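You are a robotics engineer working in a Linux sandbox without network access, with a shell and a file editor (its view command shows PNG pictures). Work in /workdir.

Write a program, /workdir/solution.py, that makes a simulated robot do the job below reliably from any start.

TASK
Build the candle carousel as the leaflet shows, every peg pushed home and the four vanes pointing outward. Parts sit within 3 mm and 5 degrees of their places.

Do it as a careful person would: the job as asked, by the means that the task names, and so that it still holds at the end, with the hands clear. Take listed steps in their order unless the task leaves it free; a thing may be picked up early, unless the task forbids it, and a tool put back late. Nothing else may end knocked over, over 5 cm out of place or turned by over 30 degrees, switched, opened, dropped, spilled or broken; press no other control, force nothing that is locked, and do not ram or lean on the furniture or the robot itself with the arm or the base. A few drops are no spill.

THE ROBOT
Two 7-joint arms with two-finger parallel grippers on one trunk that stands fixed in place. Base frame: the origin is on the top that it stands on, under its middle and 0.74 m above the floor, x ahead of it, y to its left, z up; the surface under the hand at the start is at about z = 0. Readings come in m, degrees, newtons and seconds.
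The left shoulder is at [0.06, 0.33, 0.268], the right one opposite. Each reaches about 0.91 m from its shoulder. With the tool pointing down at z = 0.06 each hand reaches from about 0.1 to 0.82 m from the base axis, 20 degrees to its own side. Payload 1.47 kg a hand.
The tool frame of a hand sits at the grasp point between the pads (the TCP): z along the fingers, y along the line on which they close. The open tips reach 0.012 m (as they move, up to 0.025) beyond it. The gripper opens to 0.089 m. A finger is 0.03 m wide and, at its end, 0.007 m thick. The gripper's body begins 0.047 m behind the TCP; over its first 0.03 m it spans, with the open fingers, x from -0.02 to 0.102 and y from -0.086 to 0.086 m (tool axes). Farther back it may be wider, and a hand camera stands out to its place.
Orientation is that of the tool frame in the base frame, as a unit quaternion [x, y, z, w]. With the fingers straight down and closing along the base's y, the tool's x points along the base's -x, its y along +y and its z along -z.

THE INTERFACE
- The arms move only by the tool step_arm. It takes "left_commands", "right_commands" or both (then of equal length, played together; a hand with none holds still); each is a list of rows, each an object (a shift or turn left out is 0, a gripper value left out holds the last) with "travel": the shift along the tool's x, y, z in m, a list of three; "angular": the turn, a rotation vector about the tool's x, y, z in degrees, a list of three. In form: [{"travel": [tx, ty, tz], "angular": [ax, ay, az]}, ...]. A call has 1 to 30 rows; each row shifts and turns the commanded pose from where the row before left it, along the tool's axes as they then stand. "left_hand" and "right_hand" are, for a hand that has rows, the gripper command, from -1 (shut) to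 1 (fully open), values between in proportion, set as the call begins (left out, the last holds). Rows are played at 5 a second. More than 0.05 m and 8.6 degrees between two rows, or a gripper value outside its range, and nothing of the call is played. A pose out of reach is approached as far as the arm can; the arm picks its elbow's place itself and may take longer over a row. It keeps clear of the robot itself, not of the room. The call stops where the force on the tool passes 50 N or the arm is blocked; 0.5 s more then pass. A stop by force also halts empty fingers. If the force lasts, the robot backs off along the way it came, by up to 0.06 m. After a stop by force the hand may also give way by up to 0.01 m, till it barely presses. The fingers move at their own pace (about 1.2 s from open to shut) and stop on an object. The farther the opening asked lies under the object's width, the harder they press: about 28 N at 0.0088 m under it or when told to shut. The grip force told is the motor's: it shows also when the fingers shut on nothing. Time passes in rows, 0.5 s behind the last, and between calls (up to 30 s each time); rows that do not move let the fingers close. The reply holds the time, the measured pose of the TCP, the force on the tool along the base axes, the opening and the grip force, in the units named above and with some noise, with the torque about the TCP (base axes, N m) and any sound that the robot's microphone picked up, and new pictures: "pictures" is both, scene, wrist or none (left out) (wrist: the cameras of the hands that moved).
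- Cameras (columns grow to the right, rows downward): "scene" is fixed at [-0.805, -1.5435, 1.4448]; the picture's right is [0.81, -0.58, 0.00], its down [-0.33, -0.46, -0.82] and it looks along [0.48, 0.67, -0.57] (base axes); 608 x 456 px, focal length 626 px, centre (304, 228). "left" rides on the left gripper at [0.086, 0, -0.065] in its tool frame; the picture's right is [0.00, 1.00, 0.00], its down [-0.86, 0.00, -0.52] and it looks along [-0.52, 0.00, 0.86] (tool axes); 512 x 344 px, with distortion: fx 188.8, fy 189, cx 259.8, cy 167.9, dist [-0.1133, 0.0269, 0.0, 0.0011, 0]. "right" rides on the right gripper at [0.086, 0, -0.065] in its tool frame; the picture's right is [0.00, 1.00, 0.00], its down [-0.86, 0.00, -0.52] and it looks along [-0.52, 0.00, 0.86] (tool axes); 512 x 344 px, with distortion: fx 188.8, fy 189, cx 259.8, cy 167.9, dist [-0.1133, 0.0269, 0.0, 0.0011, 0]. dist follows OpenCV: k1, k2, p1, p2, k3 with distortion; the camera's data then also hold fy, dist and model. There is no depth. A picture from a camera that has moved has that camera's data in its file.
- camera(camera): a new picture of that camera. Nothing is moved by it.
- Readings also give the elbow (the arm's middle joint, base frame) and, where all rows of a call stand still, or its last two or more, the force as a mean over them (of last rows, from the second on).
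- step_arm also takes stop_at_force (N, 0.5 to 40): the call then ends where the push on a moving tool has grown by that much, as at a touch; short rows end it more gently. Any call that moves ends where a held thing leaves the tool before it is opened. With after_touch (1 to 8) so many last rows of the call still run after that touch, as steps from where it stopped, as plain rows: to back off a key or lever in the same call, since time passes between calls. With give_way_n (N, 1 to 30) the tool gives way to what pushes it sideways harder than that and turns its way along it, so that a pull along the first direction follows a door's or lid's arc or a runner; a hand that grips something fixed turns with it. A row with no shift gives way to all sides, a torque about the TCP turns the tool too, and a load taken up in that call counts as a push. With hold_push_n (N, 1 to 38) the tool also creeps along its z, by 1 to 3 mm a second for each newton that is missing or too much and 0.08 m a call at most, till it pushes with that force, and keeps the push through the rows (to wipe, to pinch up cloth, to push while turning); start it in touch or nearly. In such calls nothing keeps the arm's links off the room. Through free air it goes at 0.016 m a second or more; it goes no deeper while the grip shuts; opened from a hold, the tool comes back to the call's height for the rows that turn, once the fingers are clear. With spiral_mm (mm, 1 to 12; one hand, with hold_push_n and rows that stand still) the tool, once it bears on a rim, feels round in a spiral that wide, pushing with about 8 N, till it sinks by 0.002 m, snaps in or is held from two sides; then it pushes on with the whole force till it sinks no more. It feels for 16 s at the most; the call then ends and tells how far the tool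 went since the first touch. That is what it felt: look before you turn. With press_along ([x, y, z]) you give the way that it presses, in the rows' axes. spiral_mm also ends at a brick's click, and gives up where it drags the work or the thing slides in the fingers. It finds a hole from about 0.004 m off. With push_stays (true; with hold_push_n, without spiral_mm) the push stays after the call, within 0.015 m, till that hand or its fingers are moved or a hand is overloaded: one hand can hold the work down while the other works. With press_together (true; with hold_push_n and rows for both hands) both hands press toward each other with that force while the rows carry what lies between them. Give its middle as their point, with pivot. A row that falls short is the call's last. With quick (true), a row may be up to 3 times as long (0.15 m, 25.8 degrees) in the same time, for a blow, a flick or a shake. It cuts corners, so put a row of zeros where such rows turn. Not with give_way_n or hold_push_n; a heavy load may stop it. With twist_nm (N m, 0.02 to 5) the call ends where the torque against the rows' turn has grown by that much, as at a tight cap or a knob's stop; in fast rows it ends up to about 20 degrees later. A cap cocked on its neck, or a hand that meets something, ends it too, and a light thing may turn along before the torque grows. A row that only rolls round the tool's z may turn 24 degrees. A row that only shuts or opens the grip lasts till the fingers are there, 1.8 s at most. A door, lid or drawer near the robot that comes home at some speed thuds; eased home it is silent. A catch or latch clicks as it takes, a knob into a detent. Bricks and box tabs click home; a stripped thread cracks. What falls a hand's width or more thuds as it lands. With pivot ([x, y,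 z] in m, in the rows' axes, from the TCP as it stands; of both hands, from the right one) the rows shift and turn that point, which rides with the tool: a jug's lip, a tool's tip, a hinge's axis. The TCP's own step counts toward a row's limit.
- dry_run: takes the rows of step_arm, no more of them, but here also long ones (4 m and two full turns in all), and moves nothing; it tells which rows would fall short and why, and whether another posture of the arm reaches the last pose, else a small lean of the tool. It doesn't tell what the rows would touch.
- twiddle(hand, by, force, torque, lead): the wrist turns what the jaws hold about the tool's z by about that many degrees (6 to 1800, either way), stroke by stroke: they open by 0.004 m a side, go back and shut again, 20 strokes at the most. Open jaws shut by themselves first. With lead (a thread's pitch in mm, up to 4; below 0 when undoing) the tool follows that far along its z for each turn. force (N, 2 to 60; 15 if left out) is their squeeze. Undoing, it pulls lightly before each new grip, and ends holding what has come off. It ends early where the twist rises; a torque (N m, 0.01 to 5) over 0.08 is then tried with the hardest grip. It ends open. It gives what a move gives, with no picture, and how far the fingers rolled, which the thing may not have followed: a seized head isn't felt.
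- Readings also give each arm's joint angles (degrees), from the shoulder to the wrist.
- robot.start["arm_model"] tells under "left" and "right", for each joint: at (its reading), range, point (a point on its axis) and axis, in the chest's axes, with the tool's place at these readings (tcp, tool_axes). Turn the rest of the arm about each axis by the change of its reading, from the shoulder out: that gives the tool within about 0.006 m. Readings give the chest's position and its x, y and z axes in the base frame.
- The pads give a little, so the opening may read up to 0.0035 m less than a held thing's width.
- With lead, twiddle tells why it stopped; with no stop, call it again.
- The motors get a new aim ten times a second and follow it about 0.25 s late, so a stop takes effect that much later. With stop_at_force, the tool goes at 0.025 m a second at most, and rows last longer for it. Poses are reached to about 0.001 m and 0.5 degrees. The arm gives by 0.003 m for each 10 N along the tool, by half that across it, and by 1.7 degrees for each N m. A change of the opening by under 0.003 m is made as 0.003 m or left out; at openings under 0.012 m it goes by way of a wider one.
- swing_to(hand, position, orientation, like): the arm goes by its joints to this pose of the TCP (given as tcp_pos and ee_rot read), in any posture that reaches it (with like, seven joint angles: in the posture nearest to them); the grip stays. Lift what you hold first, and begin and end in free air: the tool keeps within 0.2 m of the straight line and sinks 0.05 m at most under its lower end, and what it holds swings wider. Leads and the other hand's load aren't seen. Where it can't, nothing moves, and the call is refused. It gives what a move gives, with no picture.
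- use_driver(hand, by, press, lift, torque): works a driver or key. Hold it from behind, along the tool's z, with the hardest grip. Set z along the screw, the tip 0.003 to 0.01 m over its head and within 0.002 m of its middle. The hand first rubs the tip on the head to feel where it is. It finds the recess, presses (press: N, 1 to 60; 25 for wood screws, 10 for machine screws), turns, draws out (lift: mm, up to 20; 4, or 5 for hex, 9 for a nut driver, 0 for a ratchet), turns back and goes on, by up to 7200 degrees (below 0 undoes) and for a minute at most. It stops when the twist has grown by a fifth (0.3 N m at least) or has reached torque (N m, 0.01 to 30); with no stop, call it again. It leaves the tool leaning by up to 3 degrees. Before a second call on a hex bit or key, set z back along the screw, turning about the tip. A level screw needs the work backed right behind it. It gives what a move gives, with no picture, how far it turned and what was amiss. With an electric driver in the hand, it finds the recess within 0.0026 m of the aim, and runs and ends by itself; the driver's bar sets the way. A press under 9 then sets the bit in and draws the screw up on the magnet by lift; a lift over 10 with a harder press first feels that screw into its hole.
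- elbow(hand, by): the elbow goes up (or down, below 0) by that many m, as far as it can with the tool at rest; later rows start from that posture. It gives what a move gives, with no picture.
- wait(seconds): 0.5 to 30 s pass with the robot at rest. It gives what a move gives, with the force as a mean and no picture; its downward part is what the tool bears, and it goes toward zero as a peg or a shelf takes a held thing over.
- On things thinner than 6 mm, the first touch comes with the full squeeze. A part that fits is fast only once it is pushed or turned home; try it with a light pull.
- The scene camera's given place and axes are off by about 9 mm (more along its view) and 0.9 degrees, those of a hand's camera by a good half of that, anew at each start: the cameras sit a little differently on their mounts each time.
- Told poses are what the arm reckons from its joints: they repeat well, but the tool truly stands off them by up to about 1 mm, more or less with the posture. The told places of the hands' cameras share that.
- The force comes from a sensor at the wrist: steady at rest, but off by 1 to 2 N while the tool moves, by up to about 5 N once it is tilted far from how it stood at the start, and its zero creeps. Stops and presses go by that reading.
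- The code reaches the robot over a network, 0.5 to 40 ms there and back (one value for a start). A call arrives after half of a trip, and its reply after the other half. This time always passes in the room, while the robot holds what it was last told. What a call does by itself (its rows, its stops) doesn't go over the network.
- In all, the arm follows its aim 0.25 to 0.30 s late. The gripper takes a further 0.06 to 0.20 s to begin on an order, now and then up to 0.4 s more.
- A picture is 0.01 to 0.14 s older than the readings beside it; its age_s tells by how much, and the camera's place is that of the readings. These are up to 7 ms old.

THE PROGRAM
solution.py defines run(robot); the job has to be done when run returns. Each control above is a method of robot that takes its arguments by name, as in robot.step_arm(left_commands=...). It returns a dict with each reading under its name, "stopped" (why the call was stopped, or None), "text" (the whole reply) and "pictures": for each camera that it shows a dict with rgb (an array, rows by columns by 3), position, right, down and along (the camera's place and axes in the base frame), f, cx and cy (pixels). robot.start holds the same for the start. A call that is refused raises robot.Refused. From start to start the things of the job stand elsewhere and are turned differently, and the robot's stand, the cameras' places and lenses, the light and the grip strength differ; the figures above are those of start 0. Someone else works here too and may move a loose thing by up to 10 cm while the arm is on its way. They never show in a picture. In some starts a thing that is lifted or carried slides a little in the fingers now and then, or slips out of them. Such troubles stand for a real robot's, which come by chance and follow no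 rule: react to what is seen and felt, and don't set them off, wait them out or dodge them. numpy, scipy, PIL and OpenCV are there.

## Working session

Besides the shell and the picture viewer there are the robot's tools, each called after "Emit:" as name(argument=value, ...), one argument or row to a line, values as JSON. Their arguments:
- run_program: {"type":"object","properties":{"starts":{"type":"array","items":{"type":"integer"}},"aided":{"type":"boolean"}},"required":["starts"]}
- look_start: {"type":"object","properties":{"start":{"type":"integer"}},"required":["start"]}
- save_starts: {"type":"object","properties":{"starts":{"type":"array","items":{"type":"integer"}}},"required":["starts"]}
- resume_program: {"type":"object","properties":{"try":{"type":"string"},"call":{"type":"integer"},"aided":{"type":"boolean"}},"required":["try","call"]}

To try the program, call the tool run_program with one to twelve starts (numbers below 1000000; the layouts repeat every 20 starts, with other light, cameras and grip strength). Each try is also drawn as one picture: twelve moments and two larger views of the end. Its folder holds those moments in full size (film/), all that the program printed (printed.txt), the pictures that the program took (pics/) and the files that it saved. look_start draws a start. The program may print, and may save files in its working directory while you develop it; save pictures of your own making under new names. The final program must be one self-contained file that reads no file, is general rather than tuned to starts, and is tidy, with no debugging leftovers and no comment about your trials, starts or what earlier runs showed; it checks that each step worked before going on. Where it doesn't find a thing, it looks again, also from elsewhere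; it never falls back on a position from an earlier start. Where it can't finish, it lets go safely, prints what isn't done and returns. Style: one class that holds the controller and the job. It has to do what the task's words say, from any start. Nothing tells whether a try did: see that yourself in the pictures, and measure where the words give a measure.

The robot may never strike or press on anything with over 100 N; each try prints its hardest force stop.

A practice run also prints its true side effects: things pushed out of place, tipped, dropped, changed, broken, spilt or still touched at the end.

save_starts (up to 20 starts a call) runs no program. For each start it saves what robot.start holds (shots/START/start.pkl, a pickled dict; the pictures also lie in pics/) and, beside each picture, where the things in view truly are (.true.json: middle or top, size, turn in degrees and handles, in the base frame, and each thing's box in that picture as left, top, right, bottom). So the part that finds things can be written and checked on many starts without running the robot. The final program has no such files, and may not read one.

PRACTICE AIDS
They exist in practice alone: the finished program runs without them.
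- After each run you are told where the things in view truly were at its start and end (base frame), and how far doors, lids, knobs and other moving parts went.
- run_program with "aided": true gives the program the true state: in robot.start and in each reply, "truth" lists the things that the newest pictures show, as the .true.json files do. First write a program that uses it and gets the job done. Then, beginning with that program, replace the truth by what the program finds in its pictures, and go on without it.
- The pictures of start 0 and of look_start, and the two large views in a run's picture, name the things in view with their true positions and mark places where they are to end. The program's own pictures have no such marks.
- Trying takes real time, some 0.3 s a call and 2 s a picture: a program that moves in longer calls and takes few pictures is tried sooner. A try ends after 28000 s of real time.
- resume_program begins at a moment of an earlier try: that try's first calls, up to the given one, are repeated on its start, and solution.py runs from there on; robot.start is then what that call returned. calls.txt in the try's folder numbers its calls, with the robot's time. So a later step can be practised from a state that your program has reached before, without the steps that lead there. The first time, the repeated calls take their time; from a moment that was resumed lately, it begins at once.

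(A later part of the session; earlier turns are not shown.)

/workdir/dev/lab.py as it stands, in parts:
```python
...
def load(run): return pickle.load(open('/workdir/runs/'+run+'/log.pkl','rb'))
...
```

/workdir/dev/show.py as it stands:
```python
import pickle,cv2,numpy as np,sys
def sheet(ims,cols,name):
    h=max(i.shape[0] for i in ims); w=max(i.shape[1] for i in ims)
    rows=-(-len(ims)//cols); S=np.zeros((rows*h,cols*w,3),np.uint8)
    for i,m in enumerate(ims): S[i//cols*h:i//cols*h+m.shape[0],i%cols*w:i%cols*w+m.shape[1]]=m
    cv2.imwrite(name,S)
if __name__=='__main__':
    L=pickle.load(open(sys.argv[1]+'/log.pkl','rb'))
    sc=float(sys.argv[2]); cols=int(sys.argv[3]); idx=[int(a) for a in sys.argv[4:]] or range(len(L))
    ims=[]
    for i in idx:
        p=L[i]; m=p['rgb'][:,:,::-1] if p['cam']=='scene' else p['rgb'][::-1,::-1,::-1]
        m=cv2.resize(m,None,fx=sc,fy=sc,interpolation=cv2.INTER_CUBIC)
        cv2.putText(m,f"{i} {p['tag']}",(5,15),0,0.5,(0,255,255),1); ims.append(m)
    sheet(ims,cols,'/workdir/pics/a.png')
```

Emit:
run_program(
  starts=[100,103,104,106,108,109,112,113,114,117],
  aided=true,
)

```text
start 100: the program ran to its end; ended at 47 s after 39 calls; force stops 0; side effects: none; picture: runs/012_start100/film.png
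truly, at the start (base frame, m): carousel base middle [0.275, -0.025, 0.028], turned -90.0 degrees; tree spindle middle [0.32, 0.115, 0.102], turned -90.0 degrees; turned pillar middle [0.315, 0.19, 0.082], turned -90.0 degrees; turned pillar middle [0.315, 0.245, 0.082], turned -90.0 degrees; yoke bar middle [0.395, 0.165, 0.02], turned -90.0 degrees; rotor hub middle [0.39, -0.14, 0.022], turned -90.0 degrees; wooden vane middle [0.055, -0.196, 0.012], turned 22.0 degrees; wooden vane middle [0.275, -0.253, 0.028], turned -90.0 degrees; wooden vane middle [0.335, -0.253, 0.028], turned -90.0 degrees; wooden vane middle [0.395, -0.253, 0.028], turned -90.0 degrees; carousel candle middle [0.23, 0.115, 0.05], turned -90.0 degrees; carousel candle middle [0.23, 0.16, 0.05], turned -90.0 degrees; carousel candle middle [0.23, 0.205, 0.05], turned -90.0 degrees; carousel candle middle [0.23, 0.25, 0.05], turned -90.0 degrees; leaflet middle [0.556, -0.207, 0.133], turned -90.0 degrees; parts board middle [0.29, -0.025, 0.014], turned -90.0 degrees
truly, at the end (base frame, m): carousel base middle [0.275, -0.025, 0.028], turned -90.0 degrees; tree spindle middle [0.32, 0.115, 0.102], turned -90.0 degrees; turned pillar middle [0.315, 0.19, 0.082], turned -90.0 degrees; turned pillar middle [0.315, 0.245, 0.082], turned -90.0 degrees; yoke bar middle [0.395, 0.165, 0.02], turned -90.0 degrees; rotor hub middle [0.39, -0.14, 0.022], turned -90.0 degrees; wooden vane middle [0.055, -0.196, 0.012], turned 22.0 degrees; wooden vane middle [0.275, -0.253, 0.028], turned -90.0 degrees; wooden vane middle [0.335, -0.253, 0.028], turned -90.0 degrees; wooden vane middle [0.395, -0.253, 0.028], turned -90.0 degrees; carousel candle middle [0.23, 0.115, 0.05], turned -90.0 degrees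; carousel candle middle [0.23, 0.16, 0.05], turned -90.0 degrees; carousel candle middle [0.23, 0.205, 0.05], turned -90.0 degrees; carousel candle middle [0.23, 0.25, 0.05], turned -90.0 degrees; parts board middle [0.29, -0.025, 0.014], turned -90.0 degrees; yellow t-shirt middle [0.574, 0.136, 0.035], its own corners (two of the hem, then the upper outer ends) [[0.598, 0.076, 0.001], [0.551, 0.127, 0.001], [0.585, 0.242, 0.001], [0.613, 0.16, 0.001]], the middle of its top edge [0.595, 0.152, 0.077], 17% lying open
SHORT right [ 0.045  -0.196   0.1398] [ 0.0931 -0.1901  0.1594] right hand out of reach, approached as far as the arm can: row 10 (row 10: the arm would meet the robot's body; short by 0.025 m and 7.0 degrees) [58.8, -83.8, 25.8, 175.5, 19.3, 87.3, 76.4]
SHORT right [ 0.055  -0.206   0.1398] [ 0.0932 -0.1899  0.1595] right hand out of reach, approached as far as the arm can: row 1 (row 1: the arm would meet the robot's body; short by 0.003 m and 8.0 degrees) [58.8, -83.7, 25.6, 175.4, 19.2, 87.3, 76.0]
SHORT right [ 0.079  -0.1938  0.1497] [ 0.0932 -0.1899  0.1596] right hand out of reach, approached as far as the arm can: row 1 (row 1: the arm would meet the robot's body; short by 0.002 m and 8.0 degrees) [58.8, -83.7, 25.6, 175.4, 19.2, 87.3, 76.0]
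SHORT right [ 0.0649 -0.1977  0.1398] [ 0.0932 -0.19    0.1595] right hand out of reach, approached as far as the arm can: row 1 (row 1: the arm would meet the robot's body; short by 0.001 m and 6.0 degrees) [59.6, -82.9, 24.8, 175.4, 18.4, 86.9, 79.4]
54.77276802062988

start 103: the program ran to its end; ended at 48 s after 39 calls; force stops 0; side effects: none; picture: runs/012_start103/film.png
truly, at the start (base frame, m): carousel base middle [0.275, -0.025, 0.028], turned -90.0 degrees; tree spindle middle [0.32, 0.115, 0.102], turned -90.0 degrees; turned pillar middle [0.315, 0.19, 0.082], turned -90.0 degrees; turned pillar middle [0.315, 0.245, 0.082], turned -90.0 degrees; yoke bar middle [0.4, 0.13, 0.02], turned -92.0 degrees; rotor hub middle [0.339, -0.156, 0.022], turned 91.0 degrees; wooden vane middle [0.275, -0.253, 0.028], turned -90.0 degrees; wooden vane middle [0.335, -0.253, 0.028], turned -90.0 degrees; wooden vane middle [0.395, -0.253, 0.028], turned -90.0 degrees; carousel candle middle [0.23, 0.115, 0.05], turned -90.0 degrees; carousel candle middle [0.23, 0.16, 0.05], turned -90.0 degrees; carousel candle middle [0.23, 0.205, 0.05], turned -90.0 degrees; carousel candle middle [0.23, 0.25, 0.05], turned -90.0 degrees; yellow t-shirt middle [0.574, 0.136, 0.035], its own corners (two of the hem, then the upper outer ends) [[0.598, 0.076, 0.001], [0.551, 0.127, 0.001], [0.585, 0.242, 0.001], [0.613, 0.16, 0.001]], the middle of its top edge [0.595, 0.152, 0.077], 17% lying open; leaflet middle [0.55, -0.225, 0.133], turned -90.0 degrees; parts board middle [0.29, -0.025, 0.014], turned -90.0 degrees
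truly, at the end (base frame, m): carousel base middle [0.275, -0.025, 0.028], turned -90.0 degrees; tree spindle middle [0.32, 0.115, 0.102], turned -90.0 degrees; turned pillar middle [0.315, 0.19, 0.082], turned -90.0 degrees; turned pillar middle [0.315, 0.245, 0.082], turned -90.0 degrees; yoke bar middle [0.4, 0.13, 0.02], turned -92.0 degrees; rotor hub middle [0.339, -0.156, 0.022], turned 91.0 degrees; wooden vane middle [0.162, -0.24, 0.015], turned -40.0 degrees; wooden vane middle [0.275, -0.253, 0.028], turned -90.0 degrees; wooden vane middle [0.335, -0.253, 0.028], turned -90.0 degrees; wooden vane middle [0.395, -0.253, 0.028], turned -90.0 degrees; carousel candle middle [0.23, 0.115, 0.05], turned -90.0 degrees; carousel candle middle [0.23, 0.16, 0.05], turned -90.0 degrees; carousel candle middle [0.23, 0.205, 0.05], turned -90.0 degrees; carousel candle middle [0.23, 0.25, 0.05], turned -90.0 degrees; parts board middle [0.29, -0.025, 0.014], turned -90.0 degrees; leaflet middle [0.55, -0.225, 0.133], turned -90.0 degrees
SHORT right [ 0.162  -0.25    0.1428] [ 0.1529 -0.2405  0.1425] right hand out of reach, approached as far as the arm can: row 2 (row 2: the arm would meet the robot's body; short by 0.001 m and 8.0 degrees) [81.8, -104.8, -27.7, 181.0, -32.5, 102.8, 75.0]
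SHORT right [ 0.1624 -0.2412  0.1426] [ 0.1529 -0.2406  0.1426] right hand out of reach, approached as far as the arm can: row 1 (row 1: the arm would meet the robot's body; short by 0.001 m and 8.0 degrees) [81.8, -104.8, -27.6, 181.0, -32.5, 102.8, 75.0]
SHORT right [ 0.1719 -0.2417  0.1428] [ 0.1529 -0.2406  0.1426] right hand out of reach, approached as far as the arm can: row 1 (row 1: the arm would meet the robot's body; short by 0.001 m and 8.0 degrees) [81.8, -104.8, -27.6, 181.0, -32.5, 102.8, 75.0]
56.34033560752869

start 104: the program ran to its end; ended at 65 s after 48 calls; force stops 0; side effects: none; picture: runs/012_start104/film.png
truly, at the start (base frame, m): carousel base middle [0.325, 0.025, 0.028], turned -90.0 degrees; tree spindle middle [0.37, 0.165, 0.102], turned -90.0 degrees; turned pillar middle [0.365, 0.24, 0.082], turned -90.0 degrees; turned pillar middle [0.365, 0.295, 0.082], turned -90.0 degrees; yoke bar middle [0.46, 0.182, 0.02], turned 75.0 degrees; rotor hub middle [0.44, -0.09, 0.022], turned -90.0 degrees; wooden vane middle [0.162, -0.206, 0.017], turned 171.0 degrees; wooden vane middle [0.325, -0.203, 0.028], turned -90.0 degrees; wooden vane middle [0.385, -0.203, 0.028], turned -90.0 degrees; wooden vane middle [0.339, -0.12, 0.024], turned -174.0 degrees; carousel candle middle [0.28, 0.165, 0.05], turned -90.0 degrees; carousel candle middle [0.28, 0.21, 0.05], turned -90.0 degrees; carousel candle middle [0.28, 0.255, 0.05], turned -90.0 degrees; carousel candle middle [0.28, 0.3, 0.05], turned -90.0 degrees; leaflet middle [0.6, -0.175, 0.133], turned -90.0 degrees; yellow t-shirt middle [0.624, 0.186, 0.035], its own corners (two of the hem, then the upper outer ends) [[0.648, 0.126, 0.001], [0.601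, 0.177, 0.001], [0.635, 0.292, 0.001], [0.663, 0.211, 0.001]], the middle of its top edge [0.645, 0.202, 0.077], 17% lying open
truly, at the end (base frame, m): carousel base middle [0.325, 0.025, 0.028], turned -90.0 degrees; tree spindle middle [0.37, 0.165, 0.102], turned -90.0 degrees; turned pillar middle [0.365, 0.24, 0.082], turned -90.0 degrees; turned pillar middle [0.365, 0.295, 0.082], turned -90.0 degrees; yoke bar middle [0.46, 0.182, 0.02], turned 75.0 degrees; rotor hub middle [0.44, -0.09, 0.022], turned -90.0 degrees; wooden vane middle [0.162, -0.206, 0.017], turned 171.0 degrees; wooden vane middle [0.325, -0.203, 0.028], turned -90.0 degrees; wooden vane middle [0.385, -0.203, 0.028], turned -90.0 degrees; wooden vane middle [0.339, -0.12, 0.024], turned -174.0 degrees; carousel candle middle [0.28, 0.165, 0.05], turned -90.0 degrees; carousel candle middle [0.28, 0.21, 0.05], turned -90.0 degrees; carousel candle middle [0.28, 0.255, 0.05], turned -90.0 degrees; carousel candle middle [0.28, 0.3, 0.05], turned -90.0 degrees; parts board middle [0.34, 0.025, 0.014], turned -90.0 degrees; leaflet middle [0.6, -0.175, 0.133], turned -90.0 degrees
71.92335629463196

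start 106: the program ran to its end; ended at 50 s after 39 calls; force stops 0; side effects: none; picture: runs/012_start106/film.png
truly, at the start (base frame, m): carousel base middle [0.275, -0.025, 0.028], turned -90.0 degrees; tree spindle middle [0.32, 0.115, 0.102], turned -90.0 degrees; turned pillar middle [0.315, 0.19, 0.082], turned -90.0 degrees; turned pillar middle [0.315, 0.245, 0.082], turned -90.0 degrees; yoke bar middle [0.404, 0.127, 0.02], turned 91.0 degrees; rotor hub middle [0.39, -0.14, 0.022], turned -90.0 degrees; wooden vane middle [0.128, -0.231, 0.013], turned -130.0 degrees; wooden vane middle [0.275, -0.253, 0.028], turned -90.0 degrees; wooden vane middle [0.335, -0.253, 0.028], turned -90.0 degrees; wooden vane middle [0.395, -0.253, 0.028], turned -90.0 degrees; carousel candle middle [0.23, 0.115, 0.05], turned -90.0 degrees; carousel candle middle [0.23, 0.16, 0.05], turned -90.0 degrees; carousel candle middle [0.23, 0.205, 0.05], turned -90.0 degrees; carousel candle middle [0.23, 0.25, 0.05], turned -90.0 degrees; leaflet middle [0.55, -0.225, 0.133], turned -90.0 degrees; yellow t-shirt middle [0.574, 0.136, 0.035], its own corners (two of the hem, then the upper outer ends) [[0.598, 0.076, 0.001], [0.551, 0.127, 0.001], [0.585, 0.242, 0.001], [0.613, 0.16, 0.001]], the middle of its top edge [0.595, 0.152, 0.077], 17% lying open
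truly, at the end (base frame, m): carousel base middle [0.275, -0.025, 0.028], turned -90.0 degrees; tree spindle middle [0.32, 0.115, 0.102], turned -90.0 degrees; turned pillar middle [0.315, 0.19, 0.082], turned -90.0 degrees; turned pillar middle [0.315, 0.245, 0.082], turned -90.0 degrees; yoke bar middle [0.404, 0.127, 0.02], turned 91.0 degrees; rotor hub middle [0.39, -0.14, 0.022], turned -90.0 degrees; wooden vane middle [0.128, -0.231, 0.013], turned -130.0 degrees; wooden vane middle [0.275, -0.253, 0.028], turned -90.0 degrees; wooden vane middle [0.335, -0.253, 0.028], turned -90.0 degrees; wooden vane middle [0.395, -0.253, 0.028], turned -90.0 degrees; carousel candle middle [0.23, 0.115, 0.05], turned -90.0 degrees; carousel candle middle [0.23, 0.16, 0.05], turned -90.0 degrees; carousel candle middle [0.23, 0.205, 0.05], turned -90.0 degrees; carousel candle middle [0.23, 0.25, 0.05], turned -90.0 degrees; parts board middle [0.29, -0.025, 0.014], turned -90.0 degrees; leaflet middle [0.55, -0.225, 0.133], turned -90.0 degrees
SHORT right [ 0.118  -0.231   0.1408] [ 0.1476 -0.2211  0.1556] right hand out of reach, approached as far as the arm can: row 10 (row 10: the arm would meet the robot's body; short by 0.012 m and 4.0 degrees) [40.7, -89.6, 20.7, 178.6, 15.0, 87.9, 54.0]
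SHORT right [ 0.128  -0.241   0.1408] [ 0.1418 -0.2275  0.151 ] right hand out of reach, approached as far as the arm can: row 5 (row 5: the arm would meet the robot's body; short by 0.002 m and 7.0 degrees) [76.4, -99.0, -15.2, 181.2, -20.5, 95.3, 56.4]
SHORT right [ 0.1398 -0.2302  0.1458] [ 0.1418 -0.2276  0.1509] right hand out of reach, approached as far as the arm can: row 1 (row 1: the arm would meet the robot's body; short by 0.001 m and 8.0 degrees) [76.3, -98.9, -15.1, 181.2, -20.5, 95.3, 56.4]
SHORT right [ 0.1379 -0.2327  0.1408] [ 0.1418 -0.2276  0.1509] right hand out of reach, approached as far as the arm can: row 1 (row 1: the arm would meet the robot's body; short by 0.001 m and 8.0 degrees) [76.3, -98.9, -15.1, 181.2, -20.5, 95.3, 56.4]
58.93458700180054

start 108: the program ran to its end; ended at 48 s after 38 calls; force stops 0; side effects: none; picture: runs/012_start108/film.png
truly, at the start (base frame, m): carousel base middle [0.325, 0.025, 0.028], turned -90.0 degrees; tree spindle middle [0.337, 0.185, 0.102], turned 12.0 degrees; turned pillar middle [0.365, 0.24, 0.082], turned -90.0 degrees; turned pillar middle [0.365, 0.295, 0.082], turned -90.0 degrees; yoke bar middle [0.445, 0.215, 0.02], turned -90.0 degrees; rotor hub middle [0.44, -0.09, 0.022], turned -90.0 degrees; wooden vane middle [0.227, -0.255, 0.018], turned -171.0 degrees; wooden vane middle [0.325, -0.203, 0.028], turned -90.0 degrees; wooden vane middle [0.385, -0.203, 0.028], turned -90.0 degrees; wooden vane middle [0.445, -0.203, 0.028], turned -90.0 degrees; carousel candle middle [0.28, 0.165, 0.05], turned -90.0 degrees; carousel candle middle [0.28, 0.21, 0.05], turned -90.0 degrees; carousel candle middle [0.28, 0.255, 0.05], turned -90.0 degrees;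 carousel candle middle [0.28, 0.3, 0.05], turned -90.0 degrees; leaflet middle [0.606, -0.143, 0.133], turned -91.0 degrees; parts board middle [0.34, 0.025, 0.014], turned -90.0 degrees
truly, at the end (base frame, m): carousel base middle [0.325, 0.025, 0.028], turned -90.0 degrees; tree spindle middle [0.337, 0.185, 0.102], turned 12.0 degrees; turned pillar middle [0.365, 0.24, 0.082], turned -90.0 degrees; turned pillar middle [0.365, 0.295, 0.082], turned -90.0 degrees; yoke bar middle [0.445, 0.215, 0.02], turned -90.0 degrees; rotor hub middle [0.44, -0.09, 0.022], turned -90.0 degrees; wooden vane middle [0.227, -0.255, 0.018], turned -171.0 degrees; wooden vane middle [0.325, -0.203, 0.028], turned -90.0 degrees; wooden vane middle [0.385, -0.203, 0.028], turned -90.0 degrees; wooden vane middle [0.445, -0.203, 0.028], turned -90.0 degrees; carousel candle middle [0.28, 0.165, 0.05], turned -90.0 degrees; carousel candle middle [0.28, 0.21, 0.05], turned -90.0 degrees; carousel candle middle [0.28, 0.255, 0.05], turned -90.0 degrees; carousel candle middle [0.28, 0.3, 0.05], turned -90.0 degrees; parts board middle [0.34, 0.025, 0.014], turned -90.0 degrees; leaflet middle [0.606, -0.143, 0.133], turned -91.0 degrees
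52.94155693054199

start 109: the program ran to its end; ended at 47 s after 39 calls; force stops 0; side effects: none; picture: runs/012_start109/film.png
truly, at the start (base frame, m): carousel base middle [0.293, -0.014, 0.028], turned 89.0 degrees; tree spindle middle [0.431, 0.007, 0.102], turned 110.0 degrees; turned pillar middle [0.365, 0.24, 0.082], turned -90.0 degrees; turned pillar middle [0.365, 0.295, 0.082], turned -90.0 degrees; yoke bar middle [0.426, 0.198, 0.02], turned -73.0 degrees; rotor hub middle [0.44, -0.09, 0.022], turned -90.0 degrees; wooden vane middle [0.157, -0.198, 0.007], turned -105.0 degrees; wooden vane middle [0.325, -0.203, 0.028], turned -90.0 degrees; wooden vane middle [0.385, -0.203, 0.028], turned -90.0 degrees; wooden vane middle [0.445, -0.203, 0.028], turned -90.0 degrees; carousel candle middle [0.28, 0.165, 0.05], turned -90.0 degrees; carousel candle middle [0.28, 0.21, 0.05], turned -90.0 degrees; carousel candle middle [0.28, 0.255, 0.05], turned -90.0 degrees; carousel candle middle [0.28, 0.3, 0.05], turned -90.0 degrees; leaflet middle [0.6, -0.175, 0.133], turned -90.0 degrees; parts board middle [0.34, 0.025, 0.014], turned -90.0 degrees
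truly, at the end (base frame, m): carousel base middle [0.293, -0.014, 0.028], turned 89.0 degrees; tree spindle middle [0.431, 0.007, 0.102], turned 110.0 degrees; turned pillar middle [0.365, 0.24, 0.082], turned -90.0 degrees; turned pillar middle [0.365, 0.295, 0.082], turned -90.0 degrees; yoke bar middle [0.426, 0.198, 0.02], turned -73.0 degrees; rotor hub middle [0.44, -0.09, 0.022], turned -90.0 degrees; wooden vane middle [0.157, -0.198, 0.007], turned -105.0 degrees; wooden vane middle [0.325, -0.203, 0.028], turned -90.0 degrees; wooden vane middle [0.385, -0.203, 0.028], turned -90.0 degrees; wooden vane middle [0.445, -0.203, 0.028], turned -90.0 degrees; carousel candle middle [0.28, 0.165, 0.05], turned -90.0 degrees; carousel candle middle [0.28, 0.21, 0.05], turned -90.0 degrees; carousel candle middle [0.28, 0.255, 0.05], turned -90.0 degrees; carousel candle middle [0.28, 0.3, 0.05], turned -90.0 degrees; parts board middle [0.34, 0.025, 0.014], turned -90.0 degrees; leaflet middle [0.6, -0.175, 0.133], turned -90.0 degrees
SHORT right [ 0.157  -0.208   0.1348] [ 0.1471 -0.1987  0.1361] right hand out of reach, approached as far as the arm can: row 2 (row 2: the arm would meet the robot's body; short by 0.001 m and 8.0 degrees) [42.0, -85.5, 24.3, 181.0, 21.6, 80.5, 34.5]
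SHORT right [ 0.1569 -0.1992  0.1354] [ 0.1471 -0.1987  0.1361] right hand out of reach, approached as far as the arm can: row 1 (row 1: the arm would meet the robot's body; short by 0.001 m and 8.0 degrees) [42.0, -85.4, 24.3, 181.0, 21.6, 80.5, 34.5]
SHORT right [ 0.1669 -0.1997  0.1348] [ 0.1471 -0.1987  0.1361] right hand out of reach, approached as far as the arm can: row 1 (row 1: the arm would meet the robot's body; short by 0.001 m and 8.0 degrees) [42.0, -85.4, 24.3, 181.0, 21.6, 80.5, 34.5]
52.27995276451111

start 112: the program ran to its end; ended at 58 s after 48 calls; force stops 0; side effects: none; picture: runs/012_start112/film.png
truly, at the start (base frame, m): carousel base middle [0.325, 0.025, 0.028], turned -90.0 degrees; tree spindle middle [0.356, 0.183, 0.102], turned -176.0 degrees; turned pillar middle [0.365, 0.24, 0.082], turned -90.0 degrees; turned pillar middle [0.365, 0.295, 0.082], turned -90.0 degrees; yoke bar middle [0.465, 0.134, 0.02], turned 94.0 degrees; rotor hub middle [0.44, -0.09, 0.022], turned -90.0 degrees; wooden vane middle [0.18, -0.245, 0.018], turned 139.0 degrees; wooden vane middle [0.324, -0.115, 0.024], turned -180.0 degrees; wooden vane middle [0.385, -0.203, 0.028], turned -90.0 degrees; wooden vane middle [0.445, -0.203, 0.028], turned -90.0 degrees; carousel candle middle [0.28, 0.165, 0.05], turned -90.0 degrees; carousel candle middle [0.28, 0.21, 0.05], turned -90.0 degrees; carousel candle middle [0.28, 0.255, 0.05], turned -90.0 degrees; carousel candle middle [0.28, 0.3, 0.05], turned -90.0 degrees; parts board middle [0.34, 0.025, 0.014], turned -90.0 degrees; leaflet middle [0.6, -0.175, 0.133], turned -90.0 degrees
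truly, at the end (base frame, m): carousel base middle [0.325, 0.025, 0.028], turned -90.0 degrees; tree spindle middle [0.356, 0.183, 0.102], turned -176.0 degrees; turned pillar middle [0.365, 0.24, 0.082], turned -90.0 degrees; turned pillar middle [0.365, 0.295, 0.082], turned -90.0 degrees; yoke bar middle [0.465, 0.134, 0.02], turned 94.0 degrees; rotor hub middle [0.44, -0.09, 0.022], turned -90.0 degrees; wooden vane middle [0.18, -0.245, 0.018], turned 139.0 degrees; wooden vane middle [0.324, -0.115, 0.024], turned -180.0 degrees; wooden vane middle [0.385, -0.203, 0.028], turned -90.0 degrees; wooden vane middle [0.445, -0.203, 0.028], turned -90.0 degrees; carousel candle middle [0.28, 0.165, 0.05], turned -90.0 degrees; carousel candle middle [0.28, 0.21, 0.05], turned -90.0 degrees; carousel candle middle [0.28, 0.255, 0.05], turned -90.0 degrees; carousel candle middle [0.28, 0.3, 0.05], turned -90.0 degrees; parts board middle [0.34, 0.025, 0.014], turned -90.0 degrees; leaflet middle [0.6, -0.175, 0.133], turned -90.0 degrees
SHORT right [ 0.18   -0.255   0.1458] [ 0.1711 -0.2457  0.1459] right hand out of reach, approached as far as the arm can: row 2 (row 2: the arm would meet the robot's body; short by 0.001 m and 3.0 degrees) [65.4, -98.6, -23.6, 181.0, -27.5, 94.5, 52.3]
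SHORT right [ 0.1805 -0.2463  0.1459] [ 0.1711 -0.2458  0.1459] right hand out of reach, approached as far as the arm can: row 1 (row 1: the arm would meet the robot's body; short by 0.001 m and 8.0 degrees) [65.4, -98.5, -23.5, 181.0, -27.4, 94.5, 52.4]
SHORT right [ 0.1899 -0.2467  0.1458] [ 0.1711 -0.2458  0.1459] right hand out of reach, approached as far as the arm can: row 1 (row 1: the arm would meet the robot's body; short by 0.001 m and 8.0 degrees) [65.4, -98.5, -23.5, 181.0, -27.4, 94.5, 52.4]
67.44610381126404

start 113: the program ran to its end; ended at 65 s after 48 calls; force stops 0; side effects: none; picture: runs/012_start113/film.png
truly, at the start (base frame, m): carousel base middle [0.282, 0.02, 0.028], turned -98.0 degrees; tree spindle middle [0.347, 0.169, 0.102], turned -26.0 degrees; turned pillar middle [0.365, 0.24, 0.082], turned -90.0 degrees; turned pillar middle [0.365, 0.295, 0.082], turned -90.0 degrees; yoke bar middle [0.445, 0.215, 0.02], turned -90.0 degrees; rotor hub middle [0.453, 0.052, 0.022], turned 9.0 degrees; wooden vane middle [0.216, -0.23, 0.017], turned -156.0 degrees; wooden vane middle [0.269, -0.134, 0.024], turned -161.0 degrees; wooden vane middle [0.385, -0.203, 0.028], turned -90.0 degrees; wooden vane middle [0.445, -0.203, 0.028], turned -90.0 degrees; carousel candle middle [0.28, 0.165, 0.05], turned -90.0 degrees; carousel candle middle [0.28, 0.21, 0.05], turned -90.0 degrees; carousel candle middle [0.28, 0.255, 0.05], turned -90.0 degrees; carousel candle middle [0.28, 0.3, 0.05], turned -90.0 degrees; leaflet middle [0.6, -0.175, 0.133], turned -90.0 degrees; yellow t-shirt middle [0.624, 0.186, 0.035], its own corners (two of the hem, then the upper outer ends) [[0.648, 0.126, 0.001], [0.601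, 0.177, 0.001], [0.635, 0.292, 0.001], [0.663, 0.21, 0.001]], the middle of its top edge [0.645, 0.202, 0.077], 17% lying open
truly, at the end (base frame, m): carousel base middle [0.282, 0.02, 0.028], turned -98.0 degrees; tree spindle middle [0.347, 0.169, 0.102], turned -26.0 degrees; turned pillar middle [0.365, 0.24, 0.082], turned -90.0 degrees; turned pillar middle [0.365, 0.295, 0.082], turned -90.0 degrees; yoke bar middle [0.445, 0.215, 0.02], turned -90.0 degrees; rotor hub middle [0.453, 0.052, 0.022], turned 9.0 degrees; wooden vane middle [0.216, -0.23, 0.017], turned -156.0 degrees; wooden vane middle [0.269, -0.134, 0.024], turned -161.0 degrees; wooden vane middle [0.385, -0.203, 0.028], turned -90.0 degrees; wooden vane middle [0.445, -0.203, 0.028], turned -90.0 degrees; carousel candle middle [0.28, 0.165, 0.05], turned -90.0 degrees; carousel candle middle [0.28, 0.21, 0.05], turned -90.0 degrees; carousel candle middle [0.28, 0.255, 0.05], turned -90.0 degrees; carousel candle middle [0.28, 0.3, 0.05], turned -90.0 degrees; parts board middle [0.34, 0.025, 0.014], turned -90.0 degrees; leaflet middle [0.6, -0.175, 0.133], turned -90.0 degrees
72.67860507965088

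start 114: the program ran to its end; ended at 64 s after 48 calls; force stops 0; side effects: none; picture: runs/012_start114/film.png
truly, at the start (base frame, m): carousel base middle [0.275, -0.025, 0.028], turned -90.0 degrees; tree spindle middle [0.32, 0.115, 0.102], turned -90.0 degrees; turned pillar middle [0.315, 0.19, 0.082], turned -90.0 degrees; turned pillar middle [0.315, 0.245, 0.082], turned -90.0 degrees; yoke bar middle [0.428, 0.1, 0.02], turned 93.0 degrees; rotor hub middle [0.39, -0.14, 0.022], turned -90.0 degrees; wooden vane middle [0.189, -0.233, 0.024], turned -19.0 degrees; wooden vane middle [0.263, -0.138, 0.024], turned -12.0 degrees; wooden vane middle [0.335, -0.253, 0.028], turned -90.0 degrees; wooden vane middle [0.395, -0.253, 0.028], turned -90.0 degrees; carousel candle middle [0.23, 0.115, 0.05], turned -90.0 degrees; carousel candle middle [0.23, 0.16, 0.05], turned -90.0 degrees; carousel candle middle [0.23, 0.205, 0.05], turned -90.0 degrees; carousel candle middle [0.23, 0.25, 0.05], turned -90.0 degrees; leaflet middle [0.55, -0.225, 0.133], turned -90.0 degrees; parts board middle [0.29, -0.025, 0.014], turned -90.0 degrees
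truly, at the end (base frame, m): carousel base middle [0.275, -0.025, 0.028], turned -90.0 degrees; tree spindle middle [0.32, 0.115, 0.102], turned -90.0 degrees; turned pillar middle [0.315, 0.19, 0.082], turned -90.0 degrees; turned pillar middle [0.315, 0.245, 0.082], turned -90.0 degrees; yoke bar middle [0.428, 0.1, 0.02], turned 93.0 degrees; rotor hub middle [0.39, -0.14, 0.022], turned -90.0 degrees; wooden vane middle [0.189, -0.233, 0.024], turned -19.0 degrees; wooden vane middle [0.263, -0.138, 0.024], turned -12.0 degrees; wooden vane middle [0.335, -0.253, 0.028], turned -90.0 degrees; wooden vane middle [0.395, -0.253, 0.028], turned -90.0 degrees; carousel candle middle [0.23, 0.115, 0.05], turned -90.0 degrees; carousel candle middle [0.23, 0.16, 0.05], turned -90.0 degrees; carousel candle middle [0.23, 0.205, 0.05], turned -90.0 degrees; carousel candle middle [0.23, 0.25, 0.05], turned -90.0 degrees; parts board middle [0.29, -0.025, 0.014], turned -90.0 degrees; leaflet middle [0.55, -0.225, 0.133], turned -90.0 degrees
72.16681599617004

start 117: the program ran to its end; ended at 58 s after 48 calls; force stops 0; side effects: none; picture: runs/012_start117/film.png
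truly, at the start (base frame, m): carousel base middle [0.25, -0.091, 0.028], turned -94.0 degrees; tree spindle middle [0.286, 0.122, 0.102], turned -110.0 degrees; turned pillar middle [0.315, 0.19, 0.082], turned -90.0 degrees; turned pillar middle [0.315, 0.245, 0.082], turned -90.0 degrees; yoke bar middle [0.395, 0.165, 0.02], turned -90.0 degrees; rotor hub middle [0.407, -0.048, 0.022], turned 91.0 degrees; wooden vane middle [0.185, -0.283, 0.024], turned 121.0 degrees; wooden vane middle [0.275, -0.253, 0.028], turned -90.0 degrees; wooden vane middle [0.335, -0.253, 0.028], turned -90.0 degrees; wooden vane middle [0.415, -0.231, 0.024], turned 83.0 degrees; carousel candle middle [0.23, 0.115, 0.05], turned -90.0 degrees; carousel candle middle [0.23, 0.16, 0.05], turned -90.0 degrees; carousel candle middle [0.23, 0.205, 0.05], turned -90.0 degrees; carousel candle middle [0.23, 0.25, 0.05], turned -90.0 degrees; leaflet middle [0.55, -0.225, 0.133], turned -90.0 degrees; yellow t-shirt middle [0.574, 0.136, 0.035], its own corners (two of the hem, then the upper outer ends) [[0.598, 0.076, 0.001], [0.551, 0.127, 0.001], [0.585, 0.242, 0.001], [0.613, 0.16, 0.001]], the middle of its top edge [0.595, 0.152, 0.077], 17% lying open
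truly, at the end (base frame, m): carousel base middle [0.25, -0.091, 0.028], turned -94.0 degrees; tree spindle middle [0.286, 0.122, 0.102], turned -110.0 degrees; turned pillar middle [0.315, 0.19, 0.082], turned -90.0 degrees; turned pillar middle [0.315, 0.245, 0.082], turned -90.0 degrees; yoke bar middle [0.395, 0.165, 0.02], turned -90.0 degrees; rotor hub middle [0.407, -0.048, 0.022], turned 91.0 degrees; wooden vane middle [0.185, -0.283, 0.024], turned 121.0 degrees; wooden vane middle [0.275, -0.253, 0.028], turned -90.0 degrees; wooden vane middle [0.335, -0.253, 0.028], turned -90.0 degrees; wooden vane middle [0.415, -0.231, 0.024], turned 83.0 degrees; carousel candle middle [0.23, 0.115, 0.05], turned -90.0 degrees; carousel candle middle [0.23, 0.16, 0.05], turned -90.0 degrees; carousel candle middle [0.23, 0.205, 0.05], turned -90.0 degrees; carousel candle middle [0.23, 0.25, 0.05], turned -90.0 degrees; leaflet middle [0.55, -0.225, 0.133], turned -90.0 degrees; parts board middle [0.29, -0.025, 0.014], turned -90.0 degrees
SHORT right [ 0.175  -0.283   0.1518] [ 0.182  -0.2765  0.1553] right hand out of reach, approached as far as the arm can: row 11 (row 11: the arm would meet the robot's body; short by 0.01 m and 4.0 degrees) [15.2, -97.7, 13.5, 181.0, 11.4, 91.6, 18.8]
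SHORT right [ 0.185  -0.293   0.1518] [ 0.1821 -0.2783  0.1553] right hand out of reach, approached as far as the arm can: row 1 (row 1: the arm would meet the robot's body; short by 0.001 m and 4.0 degrees) [12.9, -98.7, 14.3, 181.1, 12.7, 92.3, 12.8]
SHORT right [ 0.1885 -0.2815  0.1536] [ 0.1826 -0.2772  0.1553] right hand out of reach, approached as far as the arm can: row 1 (row 1: the arm would meet the robot's body; short by 0.0 m and 4.0 degrees) [11.7, -98.9, 15.0, 181.1, 13.9, 92.4, 7.8]
SHORT right [ 0.1949 -0.2847  0.1518] [ 0.1826 -0.2772  0.1551] right hand out of reach, approached as far as the arm can: row 1 (row 1: the arm would meet the robot's body; short by 0.001 m and 7.0 degrees) [11.9, -98.9, 14.6, 181.1, 13.6, 92.3, 7.0]
66.00836944580078
```

```bash
ls /workdir/runs
```

```text
002_start1
003_start1
004_start9
005_start5
006_start5
007_start5
008_start5
009_start5
010_start5
011_start0
012_start100
012_start103
012_start104
012_start106
012_start108
012_start109
012_start112
012_start113
012_start114
012_start117
```

```bash
cd /workdir/dev; cat > t7.py <<'E'
from lab import *
ims=[]
for r in sorted(glob.glob('../runs/012_*'))[:10:2]:
    L=load(os.path.basename(r))
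    for i in (0,2,5,9): ims.append(L[i]['rgb'][::-1,::-1,::-1])
sheet(ims,4,'../pics/a.png')
E
timeout 60 python3 t7.py
```

```text
(no output)
```

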